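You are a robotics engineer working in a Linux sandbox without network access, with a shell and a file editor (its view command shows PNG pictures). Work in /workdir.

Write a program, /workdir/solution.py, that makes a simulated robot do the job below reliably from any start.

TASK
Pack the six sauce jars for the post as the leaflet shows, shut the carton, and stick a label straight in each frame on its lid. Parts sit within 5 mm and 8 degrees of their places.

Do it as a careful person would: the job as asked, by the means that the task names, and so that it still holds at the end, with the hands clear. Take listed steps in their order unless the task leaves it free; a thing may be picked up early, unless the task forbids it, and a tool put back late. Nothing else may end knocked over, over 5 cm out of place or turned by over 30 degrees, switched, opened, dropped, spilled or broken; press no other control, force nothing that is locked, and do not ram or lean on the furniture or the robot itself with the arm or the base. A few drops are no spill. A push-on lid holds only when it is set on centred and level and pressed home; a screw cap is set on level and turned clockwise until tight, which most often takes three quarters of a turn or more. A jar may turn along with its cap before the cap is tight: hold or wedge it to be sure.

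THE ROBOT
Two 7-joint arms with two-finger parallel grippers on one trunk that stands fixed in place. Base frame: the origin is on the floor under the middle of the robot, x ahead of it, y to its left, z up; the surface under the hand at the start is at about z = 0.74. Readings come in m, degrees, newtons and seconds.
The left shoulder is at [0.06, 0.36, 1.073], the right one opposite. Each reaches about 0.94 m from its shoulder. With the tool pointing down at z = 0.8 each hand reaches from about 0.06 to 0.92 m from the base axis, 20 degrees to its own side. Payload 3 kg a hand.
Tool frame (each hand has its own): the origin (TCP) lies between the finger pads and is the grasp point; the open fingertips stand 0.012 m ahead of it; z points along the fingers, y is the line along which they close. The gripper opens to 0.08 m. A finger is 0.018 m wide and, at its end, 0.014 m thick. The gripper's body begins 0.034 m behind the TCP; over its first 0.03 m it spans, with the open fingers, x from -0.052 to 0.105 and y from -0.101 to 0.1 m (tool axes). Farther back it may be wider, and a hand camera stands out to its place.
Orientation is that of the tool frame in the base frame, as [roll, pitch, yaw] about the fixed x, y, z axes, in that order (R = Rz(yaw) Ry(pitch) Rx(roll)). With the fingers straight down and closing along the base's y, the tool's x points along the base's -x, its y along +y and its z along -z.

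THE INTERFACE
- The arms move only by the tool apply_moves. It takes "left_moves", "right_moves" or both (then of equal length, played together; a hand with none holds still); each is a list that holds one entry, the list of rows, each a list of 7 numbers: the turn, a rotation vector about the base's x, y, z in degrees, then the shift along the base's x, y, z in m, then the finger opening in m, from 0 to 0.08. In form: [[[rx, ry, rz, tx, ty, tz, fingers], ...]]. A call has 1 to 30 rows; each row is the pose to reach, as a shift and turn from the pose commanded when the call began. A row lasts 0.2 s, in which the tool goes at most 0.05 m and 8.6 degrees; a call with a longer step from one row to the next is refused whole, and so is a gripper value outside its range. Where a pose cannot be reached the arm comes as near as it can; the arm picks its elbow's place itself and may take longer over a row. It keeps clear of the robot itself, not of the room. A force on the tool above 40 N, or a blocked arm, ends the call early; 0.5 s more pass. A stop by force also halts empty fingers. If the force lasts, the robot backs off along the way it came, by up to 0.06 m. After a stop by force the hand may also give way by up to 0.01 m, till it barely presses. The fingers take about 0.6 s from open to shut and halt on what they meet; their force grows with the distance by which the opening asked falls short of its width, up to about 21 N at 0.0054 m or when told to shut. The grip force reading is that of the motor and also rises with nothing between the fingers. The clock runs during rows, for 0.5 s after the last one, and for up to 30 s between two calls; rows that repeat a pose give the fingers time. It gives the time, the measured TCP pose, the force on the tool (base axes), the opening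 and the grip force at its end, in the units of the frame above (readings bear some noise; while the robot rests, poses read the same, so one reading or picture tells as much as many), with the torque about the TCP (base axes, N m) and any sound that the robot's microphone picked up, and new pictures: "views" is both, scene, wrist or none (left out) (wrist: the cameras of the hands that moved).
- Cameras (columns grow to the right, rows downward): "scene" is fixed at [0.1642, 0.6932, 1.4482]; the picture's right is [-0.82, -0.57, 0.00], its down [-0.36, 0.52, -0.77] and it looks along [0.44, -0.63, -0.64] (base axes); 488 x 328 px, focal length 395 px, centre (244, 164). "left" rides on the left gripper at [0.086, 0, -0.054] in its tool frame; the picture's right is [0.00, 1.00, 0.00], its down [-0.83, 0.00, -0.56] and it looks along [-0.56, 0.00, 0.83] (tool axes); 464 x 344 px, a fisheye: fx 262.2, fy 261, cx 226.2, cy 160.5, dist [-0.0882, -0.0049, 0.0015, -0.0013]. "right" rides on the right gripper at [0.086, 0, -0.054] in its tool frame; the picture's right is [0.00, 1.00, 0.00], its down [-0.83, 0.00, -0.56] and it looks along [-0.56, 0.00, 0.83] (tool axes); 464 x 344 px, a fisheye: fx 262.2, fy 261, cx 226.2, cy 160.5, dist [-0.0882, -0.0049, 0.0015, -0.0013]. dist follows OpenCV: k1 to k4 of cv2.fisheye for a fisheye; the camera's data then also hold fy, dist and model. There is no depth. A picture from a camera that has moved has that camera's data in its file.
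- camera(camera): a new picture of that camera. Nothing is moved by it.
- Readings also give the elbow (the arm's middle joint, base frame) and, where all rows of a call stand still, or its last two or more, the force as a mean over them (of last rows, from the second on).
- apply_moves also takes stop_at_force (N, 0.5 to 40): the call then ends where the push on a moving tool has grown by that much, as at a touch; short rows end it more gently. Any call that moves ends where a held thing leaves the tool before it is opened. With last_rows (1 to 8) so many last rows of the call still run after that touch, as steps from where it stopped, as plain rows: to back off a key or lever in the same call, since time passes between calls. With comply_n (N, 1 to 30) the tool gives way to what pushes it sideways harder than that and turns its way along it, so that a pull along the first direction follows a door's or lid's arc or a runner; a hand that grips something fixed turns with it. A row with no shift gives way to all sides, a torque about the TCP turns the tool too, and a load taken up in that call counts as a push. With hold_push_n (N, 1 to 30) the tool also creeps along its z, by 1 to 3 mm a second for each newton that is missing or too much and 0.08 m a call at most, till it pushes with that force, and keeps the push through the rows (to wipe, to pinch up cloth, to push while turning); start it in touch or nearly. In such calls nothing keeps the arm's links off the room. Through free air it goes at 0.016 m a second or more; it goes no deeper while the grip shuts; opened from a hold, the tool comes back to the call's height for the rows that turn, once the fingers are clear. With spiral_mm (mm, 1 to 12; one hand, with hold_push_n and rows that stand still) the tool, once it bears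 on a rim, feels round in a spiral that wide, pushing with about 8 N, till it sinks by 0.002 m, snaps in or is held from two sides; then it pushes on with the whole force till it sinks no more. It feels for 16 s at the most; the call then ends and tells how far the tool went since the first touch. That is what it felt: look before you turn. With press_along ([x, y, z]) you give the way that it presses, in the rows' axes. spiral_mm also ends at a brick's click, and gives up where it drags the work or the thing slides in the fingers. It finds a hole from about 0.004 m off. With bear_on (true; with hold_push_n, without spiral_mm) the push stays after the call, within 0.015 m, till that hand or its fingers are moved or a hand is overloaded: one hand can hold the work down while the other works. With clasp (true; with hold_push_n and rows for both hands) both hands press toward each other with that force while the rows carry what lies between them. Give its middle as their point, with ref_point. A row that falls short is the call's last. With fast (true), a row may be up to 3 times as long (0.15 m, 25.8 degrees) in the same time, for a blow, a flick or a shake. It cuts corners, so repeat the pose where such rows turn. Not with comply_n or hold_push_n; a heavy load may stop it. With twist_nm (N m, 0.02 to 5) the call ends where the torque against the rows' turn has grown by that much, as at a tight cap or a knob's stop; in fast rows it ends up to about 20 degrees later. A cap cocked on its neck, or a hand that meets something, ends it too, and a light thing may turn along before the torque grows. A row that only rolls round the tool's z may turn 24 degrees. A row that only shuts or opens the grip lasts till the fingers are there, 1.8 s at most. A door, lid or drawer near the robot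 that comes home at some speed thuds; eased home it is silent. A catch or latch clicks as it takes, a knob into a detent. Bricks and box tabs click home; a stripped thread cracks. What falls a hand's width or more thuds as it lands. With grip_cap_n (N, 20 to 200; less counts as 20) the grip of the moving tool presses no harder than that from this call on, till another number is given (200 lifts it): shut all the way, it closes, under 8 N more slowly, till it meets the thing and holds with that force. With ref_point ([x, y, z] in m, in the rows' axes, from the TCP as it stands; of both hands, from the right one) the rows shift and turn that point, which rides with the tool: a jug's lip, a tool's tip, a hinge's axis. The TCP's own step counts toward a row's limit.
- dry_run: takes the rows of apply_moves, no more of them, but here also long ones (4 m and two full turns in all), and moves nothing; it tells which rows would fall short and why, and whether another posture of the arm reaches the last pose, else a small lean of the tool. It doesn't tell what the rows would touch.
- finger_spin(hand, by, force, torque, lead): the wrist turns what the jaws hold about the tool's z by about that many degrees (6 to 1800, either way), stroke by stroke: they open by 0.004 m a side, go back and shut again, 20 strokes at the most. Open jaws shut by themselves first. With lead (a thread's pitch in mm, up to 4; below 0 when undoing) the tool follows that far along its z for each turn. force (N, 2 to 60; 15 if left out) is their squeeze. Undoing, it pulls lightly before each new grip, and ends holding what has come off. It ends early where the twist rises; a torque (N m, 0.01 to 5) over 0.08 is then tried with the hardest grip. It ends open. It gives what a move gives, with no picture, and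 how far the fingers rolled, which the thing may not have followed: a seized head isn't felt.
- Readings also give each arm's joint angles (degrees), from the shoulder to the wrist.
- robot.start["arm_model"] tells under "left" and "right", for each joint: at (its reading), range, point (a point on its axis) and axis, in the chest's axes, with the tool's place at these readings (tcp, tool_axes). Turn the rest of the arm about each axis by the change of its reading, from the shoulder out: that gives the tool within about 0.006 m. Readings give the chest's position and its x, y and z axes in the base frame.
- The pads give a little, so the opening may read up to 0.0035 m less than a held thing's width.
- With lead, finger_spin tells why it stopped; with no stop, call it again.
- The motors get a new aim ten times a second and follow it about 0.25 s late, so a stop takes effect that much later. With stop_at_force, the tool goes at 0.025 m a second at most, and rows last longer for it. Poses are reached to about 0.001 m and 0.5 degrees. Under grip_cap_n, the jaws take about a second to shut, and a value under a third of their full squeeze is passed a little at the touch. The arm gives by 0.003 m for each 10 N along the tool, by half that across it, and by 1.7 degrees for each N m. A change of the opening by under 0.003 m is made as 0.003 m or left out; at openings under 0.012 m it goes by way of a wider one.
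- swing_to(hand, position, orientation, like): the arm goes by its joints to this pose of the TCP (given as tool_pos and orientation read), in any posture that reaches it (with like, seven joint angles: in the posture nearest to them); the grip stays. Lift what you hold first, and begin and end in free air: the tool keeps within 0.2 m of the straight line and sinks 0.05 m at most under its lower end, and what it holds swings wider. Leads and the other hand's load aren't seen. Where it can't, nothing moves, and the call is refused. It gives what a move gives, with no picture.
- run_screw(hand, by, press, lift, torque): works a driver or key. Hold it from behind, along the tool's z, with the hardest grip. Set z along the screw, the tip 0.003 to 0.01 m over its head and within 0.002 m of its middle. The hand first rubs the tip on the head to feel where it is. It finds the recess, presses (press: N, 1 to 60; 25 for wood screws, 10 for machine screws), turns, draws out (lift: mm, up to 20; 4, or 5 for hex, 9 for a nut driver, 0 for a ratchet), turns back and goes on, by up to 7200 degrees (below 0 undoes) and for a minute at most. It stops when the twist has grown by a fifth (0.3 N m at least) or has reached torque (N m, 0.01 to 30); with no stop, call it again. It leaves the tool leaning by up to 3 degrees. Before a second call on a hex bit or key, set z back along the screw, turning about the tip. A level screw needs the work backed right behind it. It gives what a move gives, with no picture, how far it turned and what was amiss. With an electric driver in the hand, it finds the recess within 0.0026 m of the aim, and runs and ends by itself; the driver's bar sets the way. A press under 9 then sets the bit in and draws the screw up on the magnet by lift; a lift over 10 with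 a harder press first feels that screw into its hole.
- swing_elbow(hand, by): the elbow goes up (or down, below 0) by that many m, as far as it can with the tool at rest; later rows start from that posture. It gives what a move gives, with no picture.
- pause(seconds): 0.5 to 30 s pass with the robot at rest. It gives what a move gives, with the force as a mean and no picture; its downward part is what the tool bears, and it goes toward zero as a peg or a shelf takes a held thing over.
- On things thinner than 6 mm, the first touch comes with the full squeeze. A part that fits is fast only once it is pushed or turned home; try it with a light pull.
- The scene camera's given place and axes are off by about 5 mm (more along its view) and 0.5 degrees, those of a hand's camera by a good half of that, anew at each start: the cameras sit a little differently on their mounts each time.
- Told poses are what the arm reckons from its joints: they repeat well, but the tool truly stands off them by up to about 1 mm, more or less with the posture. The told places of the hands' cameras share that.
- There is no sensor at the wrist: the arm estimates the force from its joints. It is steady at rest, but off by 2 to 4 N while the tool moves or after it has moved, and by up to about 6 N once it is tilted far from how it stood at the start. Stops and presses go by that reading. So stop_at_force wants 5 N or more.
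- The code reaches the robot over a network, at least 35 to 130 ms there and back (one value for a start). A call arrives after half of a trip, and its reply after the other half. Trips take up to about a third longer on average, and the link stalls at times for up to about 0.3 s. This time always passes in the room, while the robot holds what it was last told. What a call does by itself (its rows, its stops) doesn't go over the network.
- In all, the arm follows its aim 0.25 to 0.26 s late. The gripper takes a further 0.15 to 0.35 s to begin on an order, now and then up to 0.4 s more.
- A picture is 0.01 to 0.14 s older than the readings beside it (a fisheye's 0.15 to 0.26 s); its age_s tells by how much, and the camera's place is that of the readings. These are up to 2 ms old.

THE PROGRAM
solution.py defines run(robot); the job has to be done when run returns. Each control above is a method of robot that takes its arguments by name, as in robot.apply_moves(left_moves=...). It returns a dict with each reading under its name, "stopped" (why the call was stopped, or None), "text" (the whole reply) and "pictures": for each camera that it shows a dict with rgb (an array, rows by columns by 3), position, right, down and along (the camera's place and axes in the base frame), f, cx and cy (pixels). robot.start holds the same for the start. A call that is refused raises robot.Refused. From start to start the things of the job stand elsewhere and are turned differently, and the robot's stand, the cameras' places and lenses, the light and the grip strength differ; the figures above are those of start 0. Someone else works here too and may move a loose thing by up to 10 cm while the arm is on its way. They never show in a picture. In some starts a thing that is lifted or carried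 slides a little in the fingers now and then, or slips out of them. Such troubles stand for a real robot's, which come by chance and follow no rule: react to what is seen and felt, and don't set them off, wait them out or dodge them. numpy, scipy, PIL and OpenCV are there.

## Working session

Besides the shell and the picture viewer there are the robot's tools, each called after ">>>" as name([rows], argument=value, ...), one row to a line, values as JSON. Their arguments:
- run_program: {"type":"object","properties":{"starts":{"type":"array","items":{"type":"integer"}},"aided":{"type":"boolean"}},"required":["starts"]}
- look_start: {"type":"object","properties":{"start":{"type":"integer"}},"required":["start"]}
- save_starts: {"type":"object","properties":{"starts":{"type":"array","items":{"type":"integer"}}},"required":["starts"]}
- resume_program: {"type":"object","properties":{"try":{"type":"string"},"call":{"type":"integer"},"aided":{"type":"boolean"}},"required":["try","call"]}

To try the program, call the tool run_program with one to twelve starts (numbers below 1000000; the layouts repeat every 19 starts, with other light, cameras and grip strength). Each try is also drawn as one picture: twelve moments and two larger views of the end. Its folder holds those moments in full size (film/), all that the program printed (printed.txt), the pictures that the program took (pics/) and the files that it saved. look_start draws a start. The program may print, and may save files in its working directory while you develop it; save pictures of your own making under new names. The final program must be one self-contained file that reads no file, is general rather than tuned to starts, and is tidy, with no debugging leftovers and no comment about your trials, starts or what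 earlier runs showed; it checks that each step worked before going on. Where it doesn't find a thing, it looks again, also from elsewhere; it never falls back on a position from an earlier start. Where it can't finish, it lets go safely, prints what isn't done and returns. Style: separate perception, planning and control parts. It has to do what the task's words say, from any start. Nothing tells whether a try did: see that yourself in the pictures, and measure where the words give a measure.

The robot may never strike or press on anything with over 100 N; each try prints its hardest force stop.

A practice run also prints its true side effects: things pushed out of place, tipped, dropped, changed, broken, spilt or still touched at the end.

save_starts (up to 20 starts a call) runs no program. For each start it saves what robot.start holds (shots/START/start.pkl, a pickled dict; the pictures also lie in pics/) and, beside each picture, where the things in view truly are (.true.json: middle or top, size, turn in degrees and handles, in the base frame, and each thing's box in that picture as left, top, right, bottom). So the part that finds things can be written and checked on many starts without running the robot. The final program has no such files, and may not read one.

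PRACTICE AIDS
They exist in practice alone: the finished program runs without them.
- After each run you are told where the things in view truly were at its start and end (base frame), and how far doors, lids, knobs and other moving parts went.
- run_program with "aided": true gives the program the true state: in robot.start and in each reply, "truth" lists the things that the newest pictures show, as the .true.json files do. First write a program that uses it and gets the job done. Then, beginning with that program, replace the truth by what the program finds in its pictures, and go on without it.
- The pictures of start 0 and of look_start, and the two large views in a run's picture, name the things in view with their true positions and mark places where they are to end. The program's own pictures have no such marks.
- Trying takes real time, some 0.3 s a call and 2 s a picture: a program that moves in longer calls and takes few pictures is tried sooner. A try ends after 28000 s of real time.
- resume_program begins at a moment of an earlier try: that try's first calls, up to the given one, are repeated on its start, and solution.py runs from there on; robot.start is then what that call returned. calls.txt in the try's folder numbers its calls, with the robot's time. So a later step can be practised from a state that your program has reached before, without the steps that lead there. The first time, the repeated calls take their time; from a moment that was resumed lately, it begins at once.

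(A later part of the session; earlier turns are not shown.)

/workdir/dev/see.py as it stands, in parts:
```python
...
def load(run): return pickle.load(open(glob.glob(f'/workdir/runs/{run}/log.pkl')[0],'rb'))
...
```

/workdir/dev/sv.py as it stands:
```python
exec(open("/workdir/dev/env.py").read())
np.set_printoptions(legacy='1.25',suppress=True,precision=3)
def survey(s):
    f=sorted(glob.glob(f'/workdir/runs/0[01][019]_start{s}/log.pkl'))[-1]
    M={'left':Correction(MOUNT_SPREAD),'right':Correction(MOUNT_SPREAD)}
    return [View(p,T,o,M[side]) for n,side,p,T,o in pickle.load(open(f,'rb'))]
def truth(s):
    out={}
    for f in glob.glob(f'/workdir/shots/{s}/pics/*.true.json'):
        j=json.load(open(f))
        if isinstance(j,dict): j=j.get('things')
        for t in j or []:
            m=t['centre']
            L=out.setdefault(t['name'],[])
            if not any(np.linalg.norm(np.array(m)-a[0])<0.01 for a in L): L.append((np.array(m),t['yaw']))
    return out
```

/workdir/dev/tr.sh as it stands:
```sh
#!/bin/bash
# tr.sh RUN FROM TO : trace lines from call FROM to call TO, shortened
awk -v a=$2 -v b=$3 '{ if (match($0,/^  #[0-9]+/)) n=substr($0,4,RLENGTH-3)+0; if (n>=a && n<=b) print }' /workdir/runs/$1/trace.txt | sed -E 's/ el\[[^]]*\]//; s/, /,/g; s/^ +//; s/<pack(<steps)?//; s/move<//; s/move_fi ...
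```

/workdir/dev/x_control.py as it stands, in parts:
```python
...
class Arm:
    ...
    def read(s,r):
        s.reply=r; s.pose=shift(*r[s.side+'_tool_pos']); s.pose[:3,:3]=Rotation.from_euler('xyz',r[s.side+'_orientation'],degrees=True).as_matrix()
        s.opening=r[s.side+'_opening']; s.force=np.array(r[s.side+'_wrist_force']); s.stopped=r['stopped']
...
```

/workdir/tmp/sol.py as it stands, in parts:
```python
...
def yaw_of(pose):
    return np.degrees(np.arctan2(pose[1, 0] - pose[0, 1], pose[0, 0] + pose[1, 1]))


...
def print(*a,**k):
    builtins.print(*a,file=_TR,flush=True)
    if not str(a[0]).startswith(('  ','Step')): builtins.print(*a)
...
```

>>> run_program(starts=[1,2,7,13], aided=true)

```text
start 1: the program ran to its end; ended at 906 s after 415 calls; force stops 0; side effects: none; picture: runs/016_start1/film.png
truly, at the start (base frame, m): jar carton middle [0.665, -0.011, 0.763], turned -1.0 degrees; foam pad middle [0.472, -0.018, 0.745], turned 100.0 degrees; long divider middle [0.555, 0.204, 0.764], turned -87.0 degrees; short divider middle [0.513, 0.202, 0.764], turned -87.0 degrees; short divider middle [0.471, 0.2, 0.764], turned -87.0 degrees; net sleeve middle [0.477, -0.163, 0.764], turned 79.0 degrees; sauce jar middle [0.648, -0.286, 0.775], turned -92.0 degrees; net sleeve middle [0.446, -0.24, 0.764], turned -178.0 degrees; sauce jar middle [0.752, -0.244, 0.775], turned 94.0 degrees; net sleeve middle [0.464, -0.327, 0.764], turned 129.0 degrees; sauce jar middle [0.656, -0.366, 0.775], turned -43.0 degrees; net sleeve middle [0.737, -0.135, 0.764], turned 167.0 degrees; sauce jar middle [0.651, -0.212, 0.775], turned 140.0 degrees; net sleeve middle [0.568, -0.251, 0.764], turned 180.0 degrees; sauce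 jar middle [0.867, -0.311, 0.775], turned 71.0 degrees; net sleeve middle [0.548, -0.339, 0.764], turned 172.0 degrees
truly, at the end (base frame, m): jar carton middle [0.662, -0.011, 0.763], turned -1.0 degrees; carton lid middle [0.662, -0.011, 0.815], turned -1.0 degrees; address label middle [0.718, -0.012, 0.831], turned 179.0 degrees; fragile label middle [0.608, -0.009, 0.831], turned 179.0 degrees; blue label roll middle [0.543, 0.493, 0.76], turned -10.0 degrees; spool middle [0.543, 0.583, 0.78], turned -90.0 degrees; clip disc middle [0.466, 0.615, 0.748], turned 90.0 degrees; red label roll middle [0.633, 0.493, 0.76], turned -90.0 degrees; spool middle [0.633, 0.583, 0.78], turned -90.0 degrees; spool block middle [0.633, 0.583, 0.747], turned -90.0 degrees; yellow label roll middle [0.723, 0.493, 0.76], turned -50.0 degrees; spool middle [0.723, 0.583, 0.78], turned -90.0 degrees; divider stand middle [0.513, 0.202, 0.749], turned -87.0 degrees; locking bar middle [0.555, 0.805, 0.746], turned -89.0 degrees
Trying again: the net sleeve is no longer under the hand.
Trying again: the sauce jar does not sit in its place.
The parcel is packed, shut and labelled.
cpu 122.86420458

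start 2: the program ran to its end; ended at 345 s after 161 calls; force stops 0; side effects: none; picture: runs/016_start2/film.png
truly, at the start (base frame, m): jar carton middle [0.713, 0.096, 0.763], turned -95.0 degrees; foam pad middle [0.516, 0.138, 0.745], turned 19.0 degrees; long divider middle [0.537, 0.365, 0.764], turned -88.0 degrees; short divider middle [0.495, 0.363, 0.764], turned -88.0 degrees; short divider middle [0.453, 0.362, 0.764], turned -88.0 degrees; net sleeve middle [0.447, -0.027, 0.764], turned -41.0 degrees; sauce jar middle [0.646, -0.06, 0.775], turned -145.0 degrees; net sleeve middle [0.421, -0.134, 0.764], turned 24.0 degrees; sauce jar middle [0.611, -0.155, 0.775], turned -109.0 degrees; net sleeve middle [0.527, -0.24, 0.764], turned 11.0 degrees; sauce jar middle [0.615, -0.234, 0.775], turned -96.0 degrees; net sleeve middle [0.545, -0.069, 0.764], turned -172.0 degrees; sauce jar middle [0.76, -0.052, 0.775], turned -83.0 degrees; net sleeve middle [0.512, -0.156, 0.764], turned 45.0 degrees; sauce jar middle [0.689, -0.165, 0.775], turned -45.0 degrees; net sleeve middle [0.823, -0.221, 0.764], turned -137.0 degrees
truly, at the end (base frame, m): jar carton middle [0.713, 0.093, 0.763], turned -93.0 degrees; foam pad middle [0.712, 0.093, 0.749], turned -93.0 degrees; long divider middle [0.713, 0.093, 0.771], turned -93.0 degrees; short divider middle [0.714, 0.124, 0.771], turned -4.0 degrees; short divider middle [0.71, 0.062, 0.771], turned -4.0 degrees; net sleeve middle [0.685, 0.158, 0.778], turned 17.0 degrees; sauce jar middle [0.646, -0.06, 0.775], turned -145.0 degrees; net sleeve middle [0.421, -0.134, 0.764], turned 24.0 degrees; sauce jar middle [0.611, -0.155, 0.775], turned -109.0 degrees; net sleeve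 middle [0.527, -0.24, 0.764], turned 11.0 degrees; sauce jar middle [0.615, -0.234, 0.775], turned -96.0 degrees; net sleeve middle [0.749, 0.154, 0.778], turned -116.0 degrees; sauce jar middle [0.76, -0.052, 0.775], turned -83.0 degrees; net sleeve middle [0.743, 0.09, 0.778], turned -3.0 degrees; sauce jar middle [0.689, -0.165, 0.775], turned -45.0 degrees; net sleeve middle [0.823, -0.221, 0.764], turned -137.0 degrees
Trying again: the net sleeve slipped out of the fingers.
Not done: the net sleeves and what follows, as no hand can bring the net sleeve to its place.
cpu 55.169753378

start 7: the program ran to its end; ended at 944 s after 426 calls; force stops 0; side effects: none; picture: runs/016_start7/film.png
truly, at the start (base frame, m): jar carton middle [0.564, 0.152, 0.763], turned -84.0 degrees; foam pad middle [0.314, 0.192, 0.745], turned -92.0 degrees; long divider middle [0.411, 0.351, 0.764], turned -97.0 degrees; short divider middle [0.369, 0.357, 0.764], turned -97.0 degrees; short divider middle [0.328, 0.362, 0.764], turned -97.0 degrees; net sleeve middle [0.314, 0.042, 0.764], turned -61.0 degrees; sauce jar middle [0.506, -0.004, 0.775], turned -159.0 degrees; net sleeve middle [0.323, -0.081, 0.764], turned 141.0 degrees; sauce jar middle [0.522, -0.127, 0.775], turned 150.0 degrees; net sleeve middle [0.31, -0.232, 0.764], turned 132.0 degrees; sauce jar middle [0.475, -0.206, 0.775], turned -93.0 degrees; net sleeve middle [0.422, 0.022, 0.764], turned 127.0 degrees; sauce jar middle [0.586, -0.013, 0.775], turned -83.0 degrees; net sleeve middle [0.412, -0.095, 0.764], turned -30.0 degrees; sauce jar middle [0.604, -0.114, 0.775], turned -103.0 degrees; net sleeve middle [0.398, -0.188, 0.764], turned 167.0 degrees
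truly, at the end (base frame, m): jar carton middle [0.566, 0.149, 0.763], turned -84.0 degrees; carton lid middle [0.565, 0.148, 0.815], turned -84.0 degrees; address label middle [0.557, 0.202, 0.831], turned -83.0 degrees; fragile label middle [0.572, 0.095, 0.831], turned -83.0 degrees; blue label roll middle [0.393, 0.643, 0.76], turned -10.0 degrees; red label roll middle [0.483, 0.643, 0.76], turned -90.0 degrees; divider stand middle [0.37, 0.357, 0.749], turned -97.0 degrees; label feeder middle [0.786, 0.468, 0.782], turned -90.0 degrees
Trying again: the sauce jar does not sit in its place.
Trying again: the sauce jar cannot be seen over its place.
Trying again: the sauce jar cannot be seen over its place.
Trying again: the sauce jar does not sit in its place.
The parcel is packed, shut and labelled.
cpu 142.614497992

start 13: the program ran to its end; ended at 554 s after 262 calls; force stops 0; side effects: none; picture: runs/016_start13/film.png
truly, at the start (base frame, m): jar carton middle [0.626, 0.053, 0.763], turned -95.0 degrees; foam pad middle [0.428, 0.075, 0.745], turned -100.0 degrees; long divider middle [0.44, 0.285, 0.764], turned -100.0 degrees; short divider middle [0.399, 0.292, 0.764], turned -100.0 degrees; short divider middle [0.357, 0.299, 0.764], turned -100.0 degrees; net sleeve middle [0.375, -0.087, 0.764], turned 94.0 degrees; sauce jar middle [0.548, -0.115, 0.775], turned -140.0 degrees; net sleeve middle [0.36, -0.169, 0.764], turned -153.0 degrees; sauce jar middle [0.547, -0.196, 0.775], turned -117.0 degrees; net sleeve middle [0.368, -0.28, 0.764], turned 124.0 degrees; sauce jar middle [0.585, -0.269, 0.775], turned 169.0 degrees; net sleeve middle [0.465, -0.11, 0.764], turned -8.0 degrees; sauce jar middle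 [0.661, -0.098, 0.775], turned -65.0 degrees; net sleeve middle [0.454, -0.197, 0.764], turned 155.0 degrees; sauce jar middle [0.695, -0.218, 0.775], turned -77.0 degrees; net sleeve middle [0.713, -0.292, 0.764], turned 6.0 degrees
truly, at the end (base frame, m): jar carton middle [0.625, 0.05, 0.763], turned -94.0 degrees; foam pad middle [0.625, 0.05, 0.749], turned -94.0 degrees; long divider middle [0.625, 0.05, 0.771], turned -94.0 degrees; short divider middle [0.628, 0.081, 0.771], turned -4.0 degrees; short divider middle [0.622, 0.019, 0.771], turned -4.0 degrees; net sleeve middle [0.599, 0.115, 0.778], turned 43.0 degrees; sauce jar middle [0.599, 0.116, 0.789], turned -148.0 degrees; net sleeve middle [0.593, 0.052, 0.778], turned -161.0 degrees; sauce jar middle [0.547, -0.194, 0.775], turned -117.0 degrees; net sleeve middle [0.591, -0.01, 0.778], turned 153.0 degrees; sauce jar middle [0.585, -0.269, 0.775], turned 169.0 degrees; net sleeve middle [0.661, 0.111, 0.778], turned -43.0 degrees; sauce jar middle [0.661, 0.112, 0.789], turned -99.0 degrees; net sleeve middle [0.657, 0.049, 0.778], turned -149.0 degrees; sauce jar middle [0.695, -0.218, 0.775], turned -77.0 degrees; net sleeve middle [0.652, -0.014, 0.778], turned 33.0 degrees
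Trying again: the sauce jar cannot be seen over its place.
Trying again: the sauce jar cannot be seen over its place.
Trying again: the sauce jar cannot be seen over its place.
Trying again: the sauce jar cannot be seen over its place.
Trying again: the sauce jar cannot be seen over its place.
Not done: the jars and what follows, as the sauce jar could not be put in its place.
cpu 92.264499908
```

View /workdir/runs/016_start1/film.png

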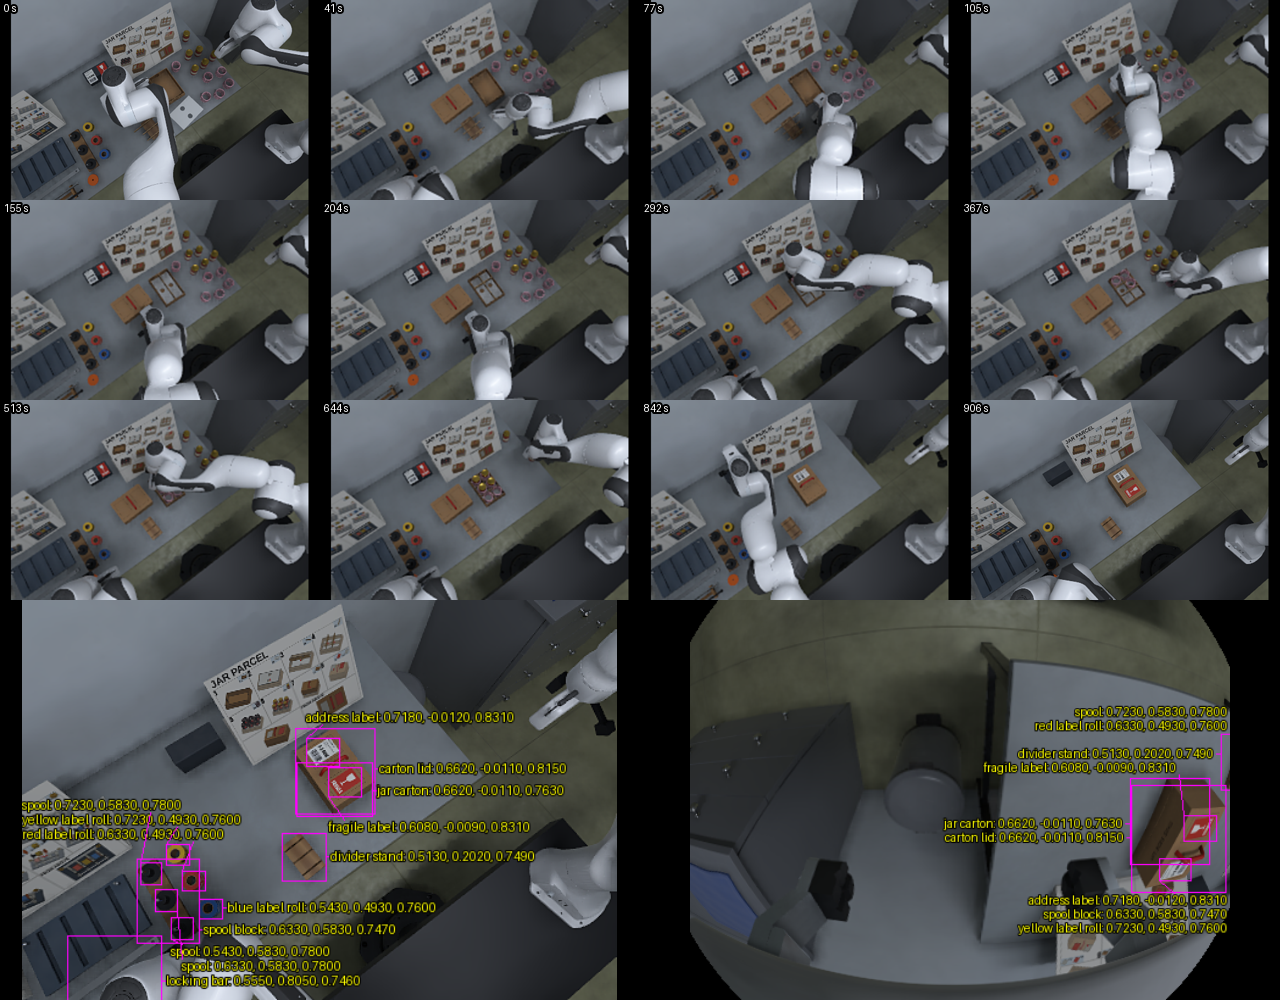

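```bash
cd /workdir; ls runs/016_start1 runs/016_start1/film; grep -n "STATE\|Trying" runs/016_start1/trace.txt; grep "stock lid" runs/016_start*/trace.txt
```

```text
runs/016_start1:
calls.txt
film
film.png
log.pkl
pics
printed.txt
solution.py
states.pkl
trace.txt

runs/016_start1/film:
00_0s.png
01_41s.png
02_77s.png
03_105s.png
04_155s.png
05_204s.png
06_292s.png
07_367s.png
08_513s.png
09_644s.png
10_842s.png
11_906s.png
55:  STATE after call 27: pack foam pad
91:  STATE after call 47: pack long divider
127:  STATE after call 67: pack short divider
170:  STATE after call 91: pack short divider
207:  STATE after call 112: pack net sleeve
243:  STATE after call 129: pack net sleeve
275:  STATE after call 145: pack net sleeve
308:  STATE after call 161: pack net sleeve
315:Trying again: the net sleeve is no longer under the hand.
352:  STATE after call 184: pack net sleeve
383:  STATE after call 200: pack net sleeve
415:  STATE after call 216: pack sauce jar
446:  STATE after call 231: pack sauce jar
477:  STATE after call 246: pack sauce jar
507:  STATE after call 261: pack sauce jar
537:Trying again: the sauce jar does not sit in its place.
569:  STATE after call 293: pack sauce jar
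601:  STATE after call 310: pack sauce jar
633:  STATE after call 326: pack lid
669:  STATE after call 346: stick address label
705:  STATE after call 377: stick fragile label
runs/016_start1/trace.txt:    stock lid 0.88 [688.2 216.0 740.0 | 0.0 -0.0 -86.6]
runs/016_start13/trace.txt:    stock lid 0.93 [604.7 330.4 740.0 | 0.0 0.0 -65.0]
runs/016_start2/trace.txt:    stock lid 0.94 [660.6 355.7 740.0 | 0.0 0.0 -91.6]
runs/016_start7/trace.txt:    stock lid 0.94 [572.6 397.6 740.0 | -0.0 0.0 -109.0]
```

```bash
cd /workdir; cat > tmp/q.py <<'EOF'
exec(open('dev/see.py').read())
for s in range(19):
    T=truth(s); print(s,'lid',[(y) for c,y in T.get('carton lid',[])],'carton',[y for c,y in T.get('jar carton',[])],'lab',[y for c,y in T.get('fragile label',[])], 'est %.0f'%yaw_of(dict(pickle.load(open(f'tmp/stock{s}.pkl','rb')))['lid']))
L=load('016_start1')
for i,e in enumerate(L):
    for t in e[7] or []:
        if t['name']=='carton lid' and (i<3 or i>len(L)-22): print(i,e[0],{k:v for k,v in t.items() if k!='box'})
EOF
python3 tmp/q.py
```

```text
0 lid [] carton [-90.0] lab [] est -98
1 lid [] carton [-1.0] lab [] est -87
2 lid [] carton [-95.0] lab [] est -92
3 lid [] carton [-94.0] lab [] est -92
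4 lid [] carton [-90.0] lab [] est -90
5 lid [] carton [-89.0] lab [] est -104
6 lid [] carton [-111.0] lab [] est -89
7 lid [] carton [-84.0] lab [] est -109
8 lid [] carton [-91.0] lab [] est -99
9 lid [] carton [-89.0] lab [] est -93
10 lid [] carton [-91.0] lab [] est -82
11 lid [] carton [-96.0] lab [] est -98
12 lid [] carton [-89.0] lab [] est -101
13 lid [] carton [-95.0] lab [] est -65
14 lid [] carton [-95.0] lab [] est -68
15 lid [] carton [-91.0] lab [] est -85
16 lid [] carton [-95.0] lab [] est -96
17 lid [] carton [-82.0] lab [] est -91
18 lid [] carton [-86.0] lab [] est -89
```

```bash
cd /workdir; dev/tr.sh 016_start1 326 420 200
```

```text
#326 PIC 113 r views<insert
fit_pair jar -> True sup 0.83/53 [598.7 22.3 753.7 | -0.2 0.5 -45.5] moved [0.8 -0.3 -0.3 | -0.2 0.5 0] TRUE-est [0,-1.2,0.3] yaw 0.0
fit_pair sleeve -> True sup 0.75/32 [598.3 23.1 754.0 | 0 0.0 134.5] TRUE-est [0.7,-1.1,0] yaw 0.0
misfit jar insert<g aside 0.9 high -0.3 lean 0.5 [0.8 -0.3 -0.3 | -0.2 0.5 0]
Step: the lid.
STATE after call 326: pack lid
#327 t709.1 r travel<rest n21 [419.9 -460.0 1039.5 | 180 -0.1 180.0] e[-0.1,0,-0.5] F[0.1,0.7,-0.7] op0.0798 gf0.1 
#328 t713.1 l travel<approach n17 [690.8 215.6 895.7 | 180 -0.1 -176.2] e[0.3,0.1,-0.3] F[0.6,-1.0,0.7] op0.0399 gf0.1 
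#329 PIC 114 l locate<approach<pick
confirm lid -> True sup 0.97/154 [690.5 215.8 740.0 | 0 0 -86.4] moved [-0.3 0.1 0 | 0 0 -0.1]
#330 t715.0 l approach<pick n6 [690.8 215.3 864.6 | 180 -0.1 -176.2] e[0.3,-0.5,0.6] F[0.8,-1.1,1.7] op0.0399 gf0.1 
#331 PIC 115 l pick<g
confirm lid -> True sup 0.97/144 [690.8 215.6 740.0 | 0 0 -86.4] moved [0.2 0.2 0 | 0 0.0 0]
confirm lid -> True sup 0.97/298 [690.7 215.7 740.0 | 0 0 -86.4] moved [-0.1 -0.1 0 | 0 0 0]
#332 t717.5 l pick n9 [690.8 215.4 835.9 | 180 0.1 -176.5] e[0.1,-0.3,-0.1] F[0.5,-0.6,0.7] op0.0399 gf0.1 
#333 t718.9 l set_fingers<pick n2 [690.8 215.4 835.9 | 180 0.1 -176.5] e[0.1,-0.2,-0.1] F[0.6,-0.3,0.7] op0.0099 gf31.8 
#334 t720.9 l pick n7 [690.5 215.7 855.4 | 180 0.1 -176.5] e[-0.2,0.1,-0.5] F[0.8,0.1,-1.0] op0.0099 gf32.5 
#335 t726.0 l travel<carry n23 [660.9 -9.6 936.2 | 180 0 89.9] e[-0.2,-0.4,0.2] F[1.0,-1.8,0.8] op0.0095 gf32.2 
#336 t729.9 r travel<post_watcher n16 [495.0 -207.8 964.0 | 180 37.0 -130.0] e[0.2,-0.3,-0.4] F[1.0,-0.1,0.8] op0.0798 gf0.1 
#337 PIC 116 l views<locate_under<aim
confirm carton -> True sup 0.62/137 [661.9 -8.9 740.0 | 0 0.0 179.7] moved [-0.8 -0.3 0 | 0 0 0.1] TRUE-est [0.1,-1.1,0] yaw 0.3
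fit_pair lid -> True sup 0.69/290 [661.3 -8.8 838.6 | -0.6 0 179.9] moved [-0.2 -0.8 -1.6 | -0.6 -0.1 0]
fit_pair carton -> True sup 0.71/117 [662.3 -11.7 740.0 | 0 0.0 179.5] TRUE-est [-0.3,1.7,0] yaw 0.5
misfit lid aim<insert aside 3.7 high 47.4 lean 0.6 [1.0 -2.8 46.6 | -0.6 0 0.3]
#339 t734.6 l aim<insert n12 [662.2 -11.3 890.1 | 180 0.7 89.6] e[0.2,0.1,0.5] F[0.4,0,0.1] op0.0095 gf32.4 
#340 PIC 118 l views<locate_under<aim
confirm carton -> True sup 0.99/70 [661.2 -11.2 740.0 | 0 0.0 179.8] moved [1.1 -0.4 0 | 0 0 0.2] TRUE-est [0.8,1.2,0] yaw 0.2
fit_pair lid -> True sup 0.79/275 [662.8 -11.9 792.4 | 0 0.3 179.8] moved [-0.1 0.2 -0.1 | -0.1 0.1 0.3]
fit_pair carton -> True sup 0.65/54 [662.6 -11.2 740.0 | 0 0.0 179.9] TRUE-est [-0.6,1.2,0] yaw 0.1
misfit lid aim<insert aside 0.8 high 0.9 lean 0.3 [-0.2 0.7 0.4 | 0 0.3 0]
#342 t740.2 l insert n17 [662.9 -10.7 861.5 | 180 0.8 89.6] e[0.5,-0.1,1.3] F[0.4,1.1,2.2] op0.0095 gf32.6 
#343 t741.6 l set_fingers<let_go n2 [662.7 -10.6 859.6 | 180 0.7 89.6] e[0.1,0,-1.0] F[0.8,0,0.8] op0.0395 gf0.1 
#344 t744.2 l insert n10 [662.1 -10.8 919.7 | 180 0.7 89.6] e[-0.5,-0.2,-0.6] F[1.0,-0.8,0.6] op0.0395 gf0.1 
#345 PIC 120 l views<insert
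fit_pair lid -> True sup 0.79/300 [663.3 -10.4 764.0 | -0.2 0.1 179.8] moved [-0.7 -0.8 0 | -0.2 0.1 -0.1]
fit_pair carton -> True sup 0.94/32 [663.0 -10.9 740.0 | 0 0.0 179.8] TRUE-est [-1.0,0.9,0] yaw 0.2
misfit lid insert<g aside 0.6 high 0.4 lean 0.2 [-0.3 -0.4 0 | -0.2 0.1 0]
Step: the labels.
STATE after call 346: stick address label
#347 t748.9 r travel<rest n16 [419.6 -459.9 1040.1 | 180 0.2 179.9] e[-0.4,0.1,0.1] F[-1.1,0.7,0.5] op0.0798 gf0.0 
#348 t752.5 l travel<peel n15 [911.3 323.0 885.0 | 145.2 -0.2 87.8] e[0,-0.2,-0.3] F[1.5,-0.5,0.9] op0.0437 gf0.1 
#349 PIC 122 l locate<peel<stick
confirm address label -> True sup 0.69/49 [943.5 321.1 826.0 | 0 0 -92.2] moved [0.8 -1.4 0 | 0 0 -0.2]
#350 t756.4 l peel<stick n16 [921.8 322.0 835.2 | 145.2 -0.2 87.8] e[-0.1,0,-0.1] F[1.1,-1.6,-0.2] op0.0437 gf0.2 
#351 t759.3 l peel<stick n11 [931.8 321.6 853.3 | 145.3 -0.2 87.8] e[0.1,0,-0.9] F[-0.3,-2.3,-0.2] op0.0437 gf0.1 
#352 t760.7 l peel<stick n4 [923.6 322.3 849.7 | 144.9 0 87.8] e[0,0.4,0.8] F[1.1,-0.7,0.6] op0.0198 gf0.0 
#353 t762.0 l peel<stick n4 [918.2 322.0 847.4 | 144.6 0.1 87.9] e[1.0,-0.2,2.8] F[3.0,-3.4,3.4] op0.0004 gf31.5 
#354 t763.0 l set_fingers<peel n2 [918.2 322.0 847.4 | 144.6 0 87.8] e[0.7,-0.1,2.0] F[1.9,-2.3,3.9] op0.0004 gf32.1 
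#355 t769.5 l peel<stick n30 [939.2 321.0 917.1 | 145.0 0 87.8] e[-0.7,-0.3,-1.2] F[-0.1,-2.3,-0.5] op0.0004 gf32.4 
#356 t776.3 l travel<lay n30 [718.0 -18.7 919.1 | 155.0 0.4 -0.3] e[-0.3,-0.2,-1.1] F[1.0,-1.9,0] op0.0004 gf31.8 
#357 t780.1 r travel<post_watcher n16 [554.6 -183.9 966.5 | 180 37.0 -130.2] e[-0.1,0.1,0.1] F[0.7,0.1,0.8] op0.0798 gf0.0 
#358 PIC 123 l views<locate_under<lay
confirm lid -> True sup 0.71/244 [663.3 -10.4 764.0 | 0 0.0 179.8] moved [0 0.0 0 | 0 0.0 0]
#360 t785.7 l lay<stick n24 [718.5 11.9 858.3 | 155.0 0 -0.3] e[0.1,0,-0.9] F[1.1,-0.8,0] op0.0004 gf31.9 
#361 t788.1 l lay<stick n14 [718.6 11.8 854.7 | 155.0 -0.1 -0.3] e[0.2,-0.6,6.9] F[1.5,-0.3,-0.3] op0.0004 gf32.1 ["stopped in row 9 (left hand): the force on the tool changed by as much as was asked;
#362 t788.9 l lay<stick n1 [718.7 11.8 854.9 | 155.0 -0.1 -0.3] e[0.1,0,0.2] F[1.3,-0.4,0] op0.0004 gf32.0 
#363 t790.0 l lay<stick n3 [718.1 5.3 860.0 | 155.0 0 -0.3] e[-0.5,-0.2,0.3] F[1.3,-1.4,0.2] op0.0144 gf0.1 
#364 t792.2 l lay<stick n8 [718.2 15.9 863.7 | 155.0 -0.1 -0.3] e[-0.4,0.4,0] F[0.1,-0.5,0.7] op0.0144 gf0.1 
#365 t796.2 l lay<stick n17 [718.3 35.6 904.6 | 155.0 0 -0.3] e[-0.4,0.1,-0.1] F[0.8,-1.2,-0.3] op0.0144 gf0.1 
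#366 t798.6 l lay<stick n9 [717.9 -37.1 849.2 | 180 0 -0.1] e[-0.3,0.2,0] F[1.1,-0.4,1.3] op0.0 gf22.0 
#367 t800.8 l lay<stick n9 [718.0 -37.2 843.6 | 180 0 -0.1] e[-0.2,0.1,6.4] F[1.3,-1.0,1.5] op0.0 gf22.4 ["stopped in row 8 (left hand): the force on the tool changed by as much as was asked; the comm
#368 t802.7 l lay<stick n7 [718.3 -37.2 867.6 | 180 0 -0.1] e[0.1,0.1,-0.6] F[0.6,-0.4,0.4] op0.0 gf23.0 
#369 t804.5 l lay<stick n6 [718.2 -10.0 848.9 | 180 0 -0.1] e[-0.1,0.6,-0.3] F[0.3,-0.4,0.4] op0.0 gf22.1 
#370 t806.5 l lay<stick n8 [718.7 -10.6 843.9 | 180 0 -0.1] e[0.4,0,6.7] F[1.2,-1.2,0.6] op0.0 gf23.0 ["stopped in row 7 (left hand): the force on the tool changed by as much as was asked; the command
#371 t808.5 l lay<stick n7 [719.3 -10.3 867.8 | 180 0 -0.1] e[1.0,0.3,-0.4] F[1.0,-1.1,-0.1] op0.0 gf21.8 
#372 t810.3 l lay<stick n6 [718.6 16.6 848.8 | 180 0 -0.1] e[0.2,0.5,-0.4] F[0,-0.6,1.0] op0.0 gf22.0 
#373 t812.2 l lay<stick n8 [718.9 15.7 843.6 | 180 0 -0.1] e[0.5,-0.4,6.4] F[1.5,-0.6,0.8] op0.0 gf22.2 ["stopped in row 7 (left hand): the force on the tool changed by as much as was asked; the comma
#374 t814.2 l lay<stick n7 [718.7 16.2 867.9 | 180 0 -0.1] e[0.3,0.1,-0.3] F[0.5,-0.6,0.8] op0.0 gf21.9 
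#375 t815.6 l lay<stick n4 [718.2 -10.7 903.0 | 180 0 -0.1] e[-0.1,-0.1,-0.2] F[1.0,-1.3,-0.2] op0.0 gf21.9 
#376 PIC 125 l views<lay<stick
confirm lid -> True sup 0.72/256 [663.3 -10.4 764.0 | 0 0.0 179.8] moved [0 0.0 0 | 0 0.0 0]
confirm address label -> True sup 1.00/54 [718.3 -13.3 831.2 | 0 0 179.8] moved [0.1 2.7 0 | 0 0 0]
STATE after call 377: stick fragile label
#378 t820.0 r travel<rest n16 [419.9 -460.1 1040.4 | 180 -0.1 179.8] e[-0.1,-0.1,0.4] F[0.2,-0.7,-0.7] op0.0798 gf0.1 
#379 t825.1 l travel<peel n22 [908.1 243.2 884.9 | 145.1 -0.1 88.0] e[-0.3,0,-0.4] F[1.3,-1.3,0.1] op0.0445 gf0.1 
#380 PIC 127 l locate<peel<stick
confirm fragile label -> True sup 1.00/51 [946.4 241.3 826.0 | 0 0 -91.1] moved [0.5 4.3 0 | 0 0 0.9]
#381 t829.1 l peel<stick n17 [924.2 241.5 835.1 | 145.1 -0.1 88.8] e[-0.5,-0.3,-0.2] F[0,-1.1,-0.1] op0.0445 gf0.0 
#382 t831.9 l peel<stick n11 [935.0 241.6 854.0 | 145.1 -0.1 88.8] e[0.5,0,-0.2] F[0.1,-1.8,-0.9] op0.0445 gf0.2 
#383 t833.2 l peel<stick n4 [926.2 241.6 849.1 | 145.1 -0.1 88.8] e[-0.2,-0.1,0.2] F[0.9,-2.0,0.4] op0.0201 gf0.1 
#384 t834.6 l peel<stick n4 [920.6 241.9 844.7 | 145.1 -0.1 88.8] e[0.6,0,0.1] F[1.0,-1.9,0.6] op0.0004 gf31.5 
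#385 t835.6 l set_fingers<peel n2 [920.6 241.9 844.5 | 145.1 -0.1 88.8] e[0.4,0,-0.1] F[1.1,-2.1,0.6] op0.0004 gf31.6 
#386 t842.2 l peel<stick n30 [942.4 241.1 918.3 | 144.8 0.1 88.8] e[-0.3,-0.3,0] F[0.8,-2.5,0.2] op0.0004 gf32.2 
#387 t842.9 l peel<stick n1 [942.4 241.1 918.2 | 144.8 0.1 88.8] e[-0.3,-0.3,-0.1] F[0.6,-2.5,0.3] op0.0004 gf31.6 
#388 t850.2 l travel<lay n30 [608.3 -17.8 965.3 | 154.8 0.2 -0.1] e[0,0.3,0.1] F[0.5,-0.6,1.2] op0.0004 gf31.4 
#389 t851.6 l travel<lay n4 [608.5 -17.9 920.4 | 155.2 0 -0.2] e[0.2,0.2,0.2] F[0.2,-1.2,0.5] op0.0004 gf31.4 
#390 t855.4 r travel<post_watcher n16 [468.6 -219.8 982.8 | 180 37.0 -130.2] e[-1.1,0,-0.3] F[1.7,0.1,1.1] op0.0798 gf0.0 
#391 PIC 128 l views<locate_under<lay
confirm lid -> True sup 0.73/253 [663.3 -10.4 764.0 | 0 0.0 179.8] moved [0 0.0 0 | 0 0.0 0]
#393 t861.2 l lay<stick n25 [607.9 12.3 859.2 | 155.2 0 -0.2] e[-0.5,0.1,0] F[0.2,-1.3,0.4] op0.0004 gf31.5 
#394 t864.2 l lay<stick n14 [608.0 12.8 851.5 | 155.2 0 -0.1] e[-0.4,0,3.7] F[1.6,-1.7,1.3] op0.0004 gf31.4 ["stopped in row 12 (left hand): the force on the tool changed by as much as was asked; the 
#395 t865.0 l lay<stick n1 [608.1 12.7 851.6 | 155.2 0 -0.2] e[0.1,-0.1,0.1] F[1.4,-1.5,1.3] op0.0004 gf30.9 
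#396 t866.1 l lay<stick n3 [607.8 6.7 856.9 | 155.2 0 -0.1] e[-0.2,0.2,0.4] F[1.1,-0.4,0.2] op0.0144 gf0.1 
#397 t868.3 l lay<stick n8 [608.2 16.5 860.5 | 155.2 0 -0.1] e[0.2,0,0.0] F[1.3,-1.5,0.8] op0.0144 gf0.1 
#398 t872.2 l lay<stick n17 [607.9 36.7 901.3 | 155.2 0 -0.1] e[-0.2,0.2,-0.2] F[1.4,-0.6,0] op0.0144 gf0.1 
#399 t874.6 l lay<stick n9 [608.0 -36.5 848.9 | 180 -0.1 -0.2] e[-0.2,0.4,-0.3] F[-0.1,-1.0,1.5] op0.0 gf21.9 
#400 t876.6 l lay<stick n8 [608.1 -36.7 843.6 | 180 -0.1 -0.2] e[-0.1,0.2,6.4] F[0.4,-0.5,2.0] op0.0 gf22.1 ["stopped in row 7 (left hand): the force on the tool changed by as much as was asked; the c
#401 t878.6 l lay<stick n7 [608.8 -37.4 868.1 | 180 -0.1 -0.2] e[0.6,-0.5,-0.1] F[1.3,-1.3,0.3] op0.0 gf22.0 
#402 t880.3 l lay<stick n6 [608.7 -10.2 848.6 | 180 0.3 -0.2] e[0.4,0,-0.6] F[0.6,0.3,0.2] op0.0 gf22.3 
#403 t882.2 l lay<stick n8 [608.6 -9.8 843.8 | 180 0.1 -0.1] e[0.3,0.4,6.6] F[-0.1,-0.7,1.3] op0.0 gf22.2 ["stopped in row 6 (left hand): the force on the tool changed by as much as was asked; the com
#404 t884.1 l lay<stick n7 [608.1 -10.3 868.0 | 180 0.1 -0.1] e[-0.2,-0.1,-0.2] F[0.8,-0.4,0] op0.0 gf22.7 
#405 t885.9 l lay<stick n6 [608.6 16.0 849.1 | 180 0.1 -0.1] e[0.2,-0.5,-0.1] F[0.5,-0.8,0.2] op0.0 gf22.2 
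#406 t887.8 l lay<stick n8 [608.4 16.1 843.9 | 180 0.1 -0.1] e[0,-0.4,6.7] F[1.1,-1.1,1.3] op0.0 gf21.9 ["stopped in row 7 (left hand): the force on the tool changed by as much as was asked; the comma
#407 t889.8 l lay<stick n7 [608.6 16.6 867.9 | 180 0.1 -0.1] e[0.2,0.1,-0.3] F[0.2,-1.1,1.0] op0.0 gf22.2 
#408 t891.2 l lay<stick n4 [608.1 -10.2 902.6 | 180 0.1 -0.1] e[-0.2,0,-0.6] F[0.3,-0.1,0.2] op0.0 gf22.1 
#409 PIC 130 l views<lay<stick
confirm lid -> True sup 0.70/273 [663.3 -10.4 764.0 | 0 0.0 179.8] moved [0 0.0 0 | 0 0.0 0]
confirm fragile label -> True sup 1.00/67 [607.7 -9.8 831.2 | 0 0 179.5] moved [0.7 -0.4 0 | 0 0 -0.3]
The parcel is packed,shut and labelled.
#411 t892.8 r back_off<withdraw n4 [467.1 -220.3 992.2 | 180 37.0 -130.2] e[-1.5,-0.5,-0.6] F[1.6,0.4,0.1] op0.0798 gf0.0 
#412 t896.5 r travel<rest n16 [419.3 -459.6 1040.4 | 180 0 180.0] e[-0.7,0.4,0.4] F[0.5,1.4,-0.3] op0.0798 gf0.0 
#413 t897.7 l set_fingers<back_off n2 [608.1 -10.3 902.8 | 180 0.1 -0.1] e[-0.2,-0.1,-0.2] F[0.4,-1.1,0.5] op0.0141 gf0.1 
#414 t899.1 l back_off<withdraw n4 [607.9 -10.2 912.5 | 180 0.1 -0.1] e[-0.2,0.1,-0.3] F[0.3,-1.1,0.3] op0.0141 gf0.0 
#415 t905.7 l travel<rest n30 [420.6 500.3 1039.8 | 180 -0.4 180.0] e[0.6,0.3,-0.2] F[1.6,-2.2,1.0] op0.0802 gf0.1 
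cpu 122.86420458
```

```bash
cd /workdir; python3 dev/see.py 016_start1 2 117- 114- 131- 130-; ls start0/pics; ls runs | head -60 | tr '\n' ' '
```

```text
000_left.json
000_left.png
000_right.json
000_right.png
000_scene.json
000_scene.png
002_start4 003_start0 004_start0 005_start0 006_start0 007_start0 008_start0 009_start1 009_start8 010_start0 010_start10 010_start11 010_start12 010_start13 010_start2 010_start3 010_start4 010_start5 010_start6 010_start7 010_start9 011_start14 011_start15 011_start16 011_start17 011_start18 012_start0 013_start0 013_start1 013_start13 013_start5 014_start0 014_start1 014_start13 014_start5 015_start0 015_start1 015_start13 015_start5 016_start1 016_start13 016_start2 016_start7 
```

View /workdir/tmp/a.png

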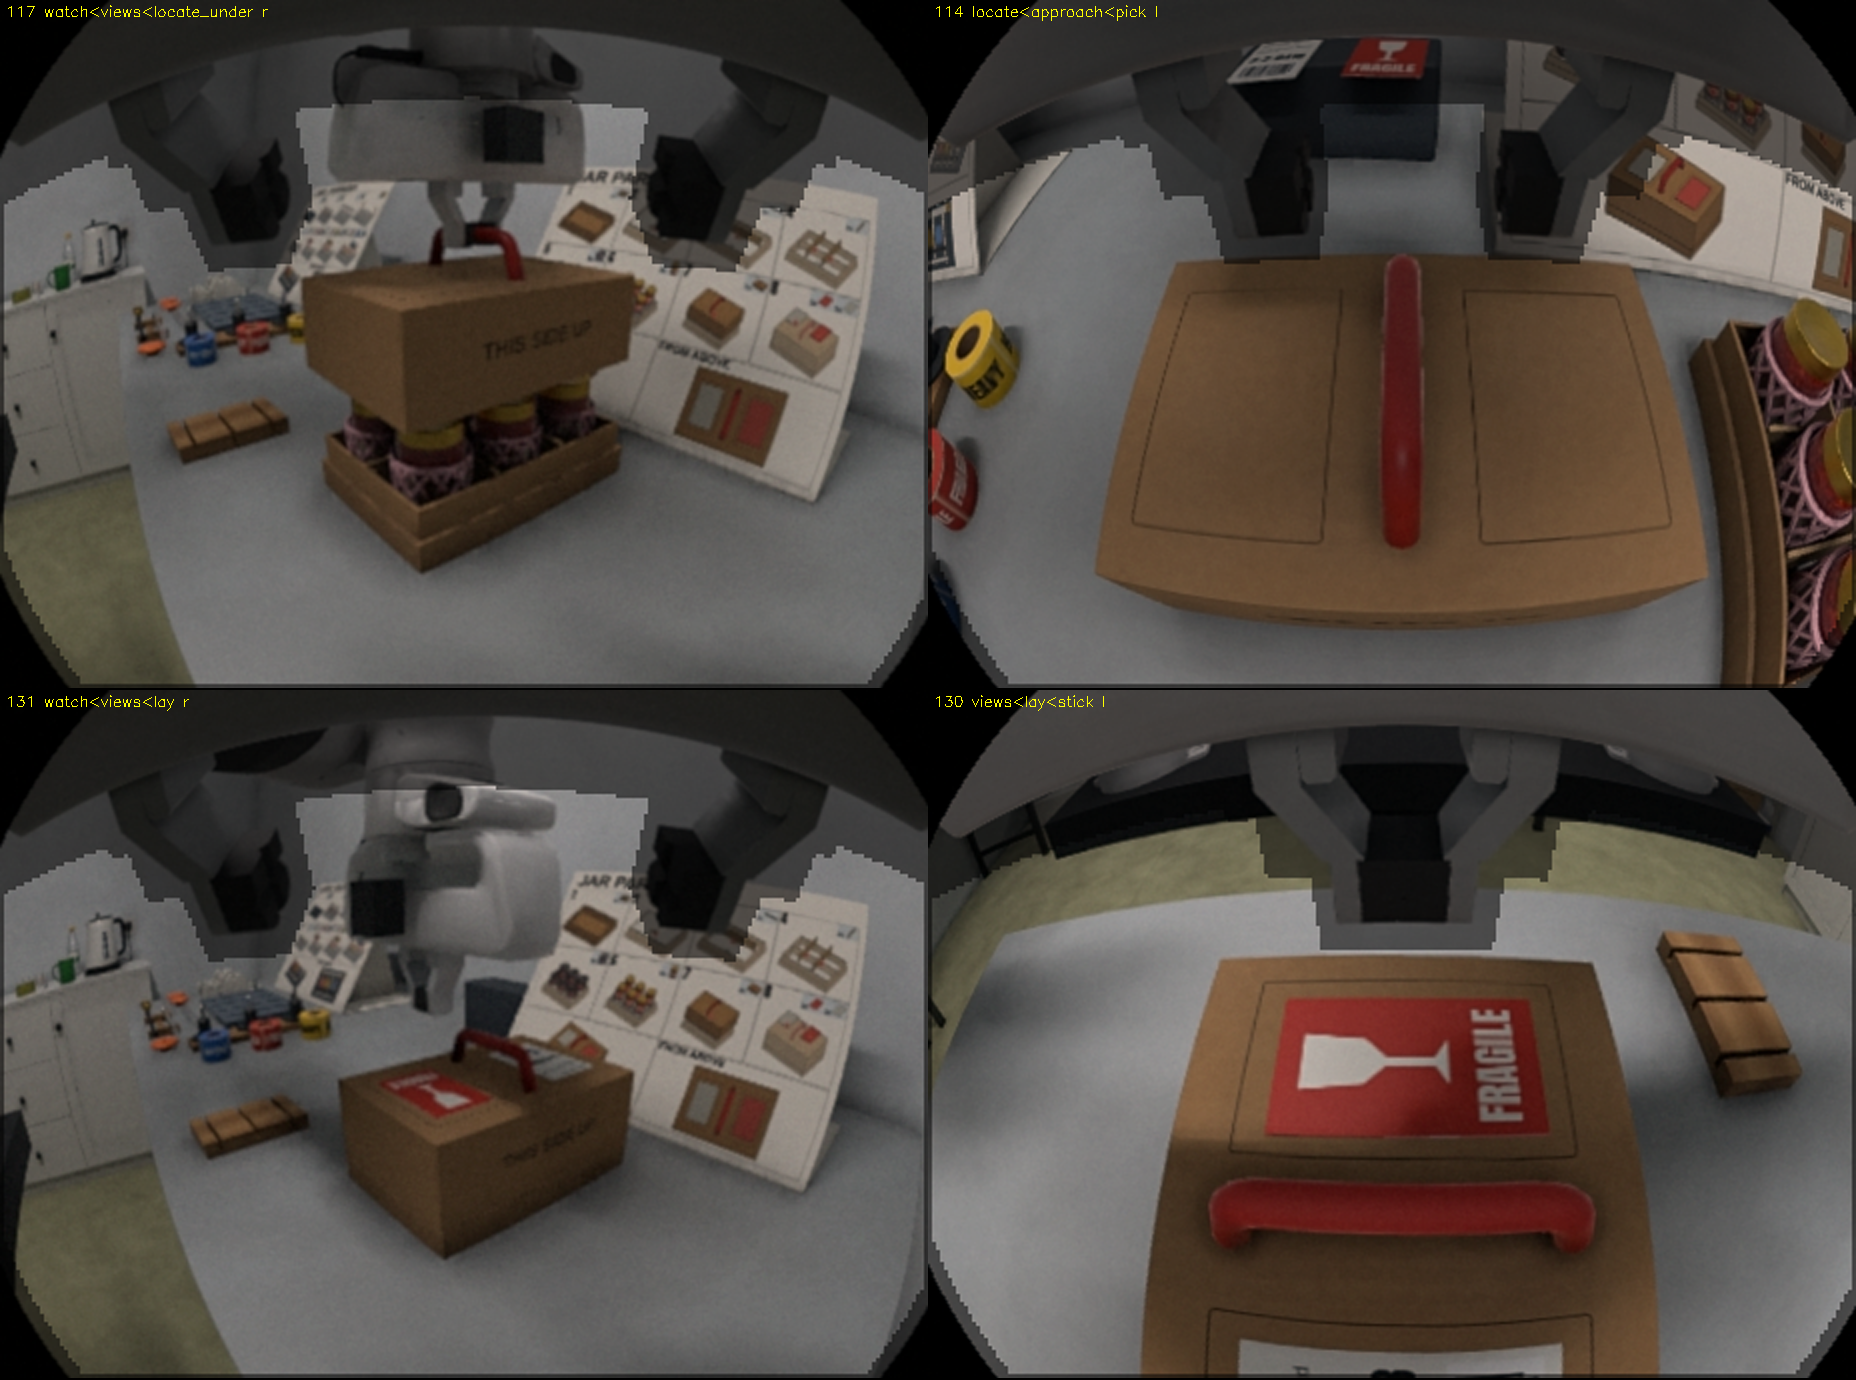

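```bash
cd /workdir; dev/tr.sh 016_start2 27 47 160 | grep -E "pick n|carry|fit_pair pad" ; python3 dev/see.py 016_start1 2 0- 1-
```

```text
#30 t68.9 l approach<pick n8 [515.7 136.8 781.5 | 180 0.2 -160.7] e[-0.2,-0.5,-0.5] F[1.2,1.1,0.9] op0.0481 gf0.0 
#32 t71.4 l pick n9 [516.3 137.6 753.5 | 180 0.2 -160.7] e[0.3,0.3,-0.5] F[0.7,0.4,1.3] op0.0481 gf0.1 
#33 t73.8 l set_fingers<pick n2 [516.3 137.6 753.5 | 180 0.2 -160.7] e[0.2,0.2,-0.4] F[0.7,0.4,1.3] op0.025 gf7.8 
#34 t75.8 l pick n7 [516.2 137.1 773.7 | 180 0.1 -160.7] e[0.1,-0.4,0] F[0,0.0,-0.3] op0.0248 gf6.4 
#35 t81.3 l travel<carry n25 [711.8 95.2 816.3 | 180 -0.1 85.2] e[-0.3,-0.1,0.3] F[0.4,1.2,1.0] op0.0248 gf6.2 
fit_pair pad -> True sup 0.95/105 [711.5 96.1 802.7 | -0.3 0.3 -94.3] moved [-0.9 -0.3 0.4 | -0.1 0.2 0.5] TRUE-est [0.4,0.9,0.3] yaw -0.7
fit_pair pad -> True sup 0.97/96 [711.5 95.0 791.7 | -0.2 0.2 -94.3] moved [0.2 0.2 -0.2 | 0 -0.1 0] TRUE-est [0.4,1.0,0.3] yaw -0.7
fit_pair pad -> True sup 1.00/118 [712.4 94.7 744.1 | -0.1 -0.1 -94.4] moved [0.1 -0.2 0.1 | -0.1 -0.1 0] TRUE-est [0.6,1.2,-0.1] yaw -0.6
```

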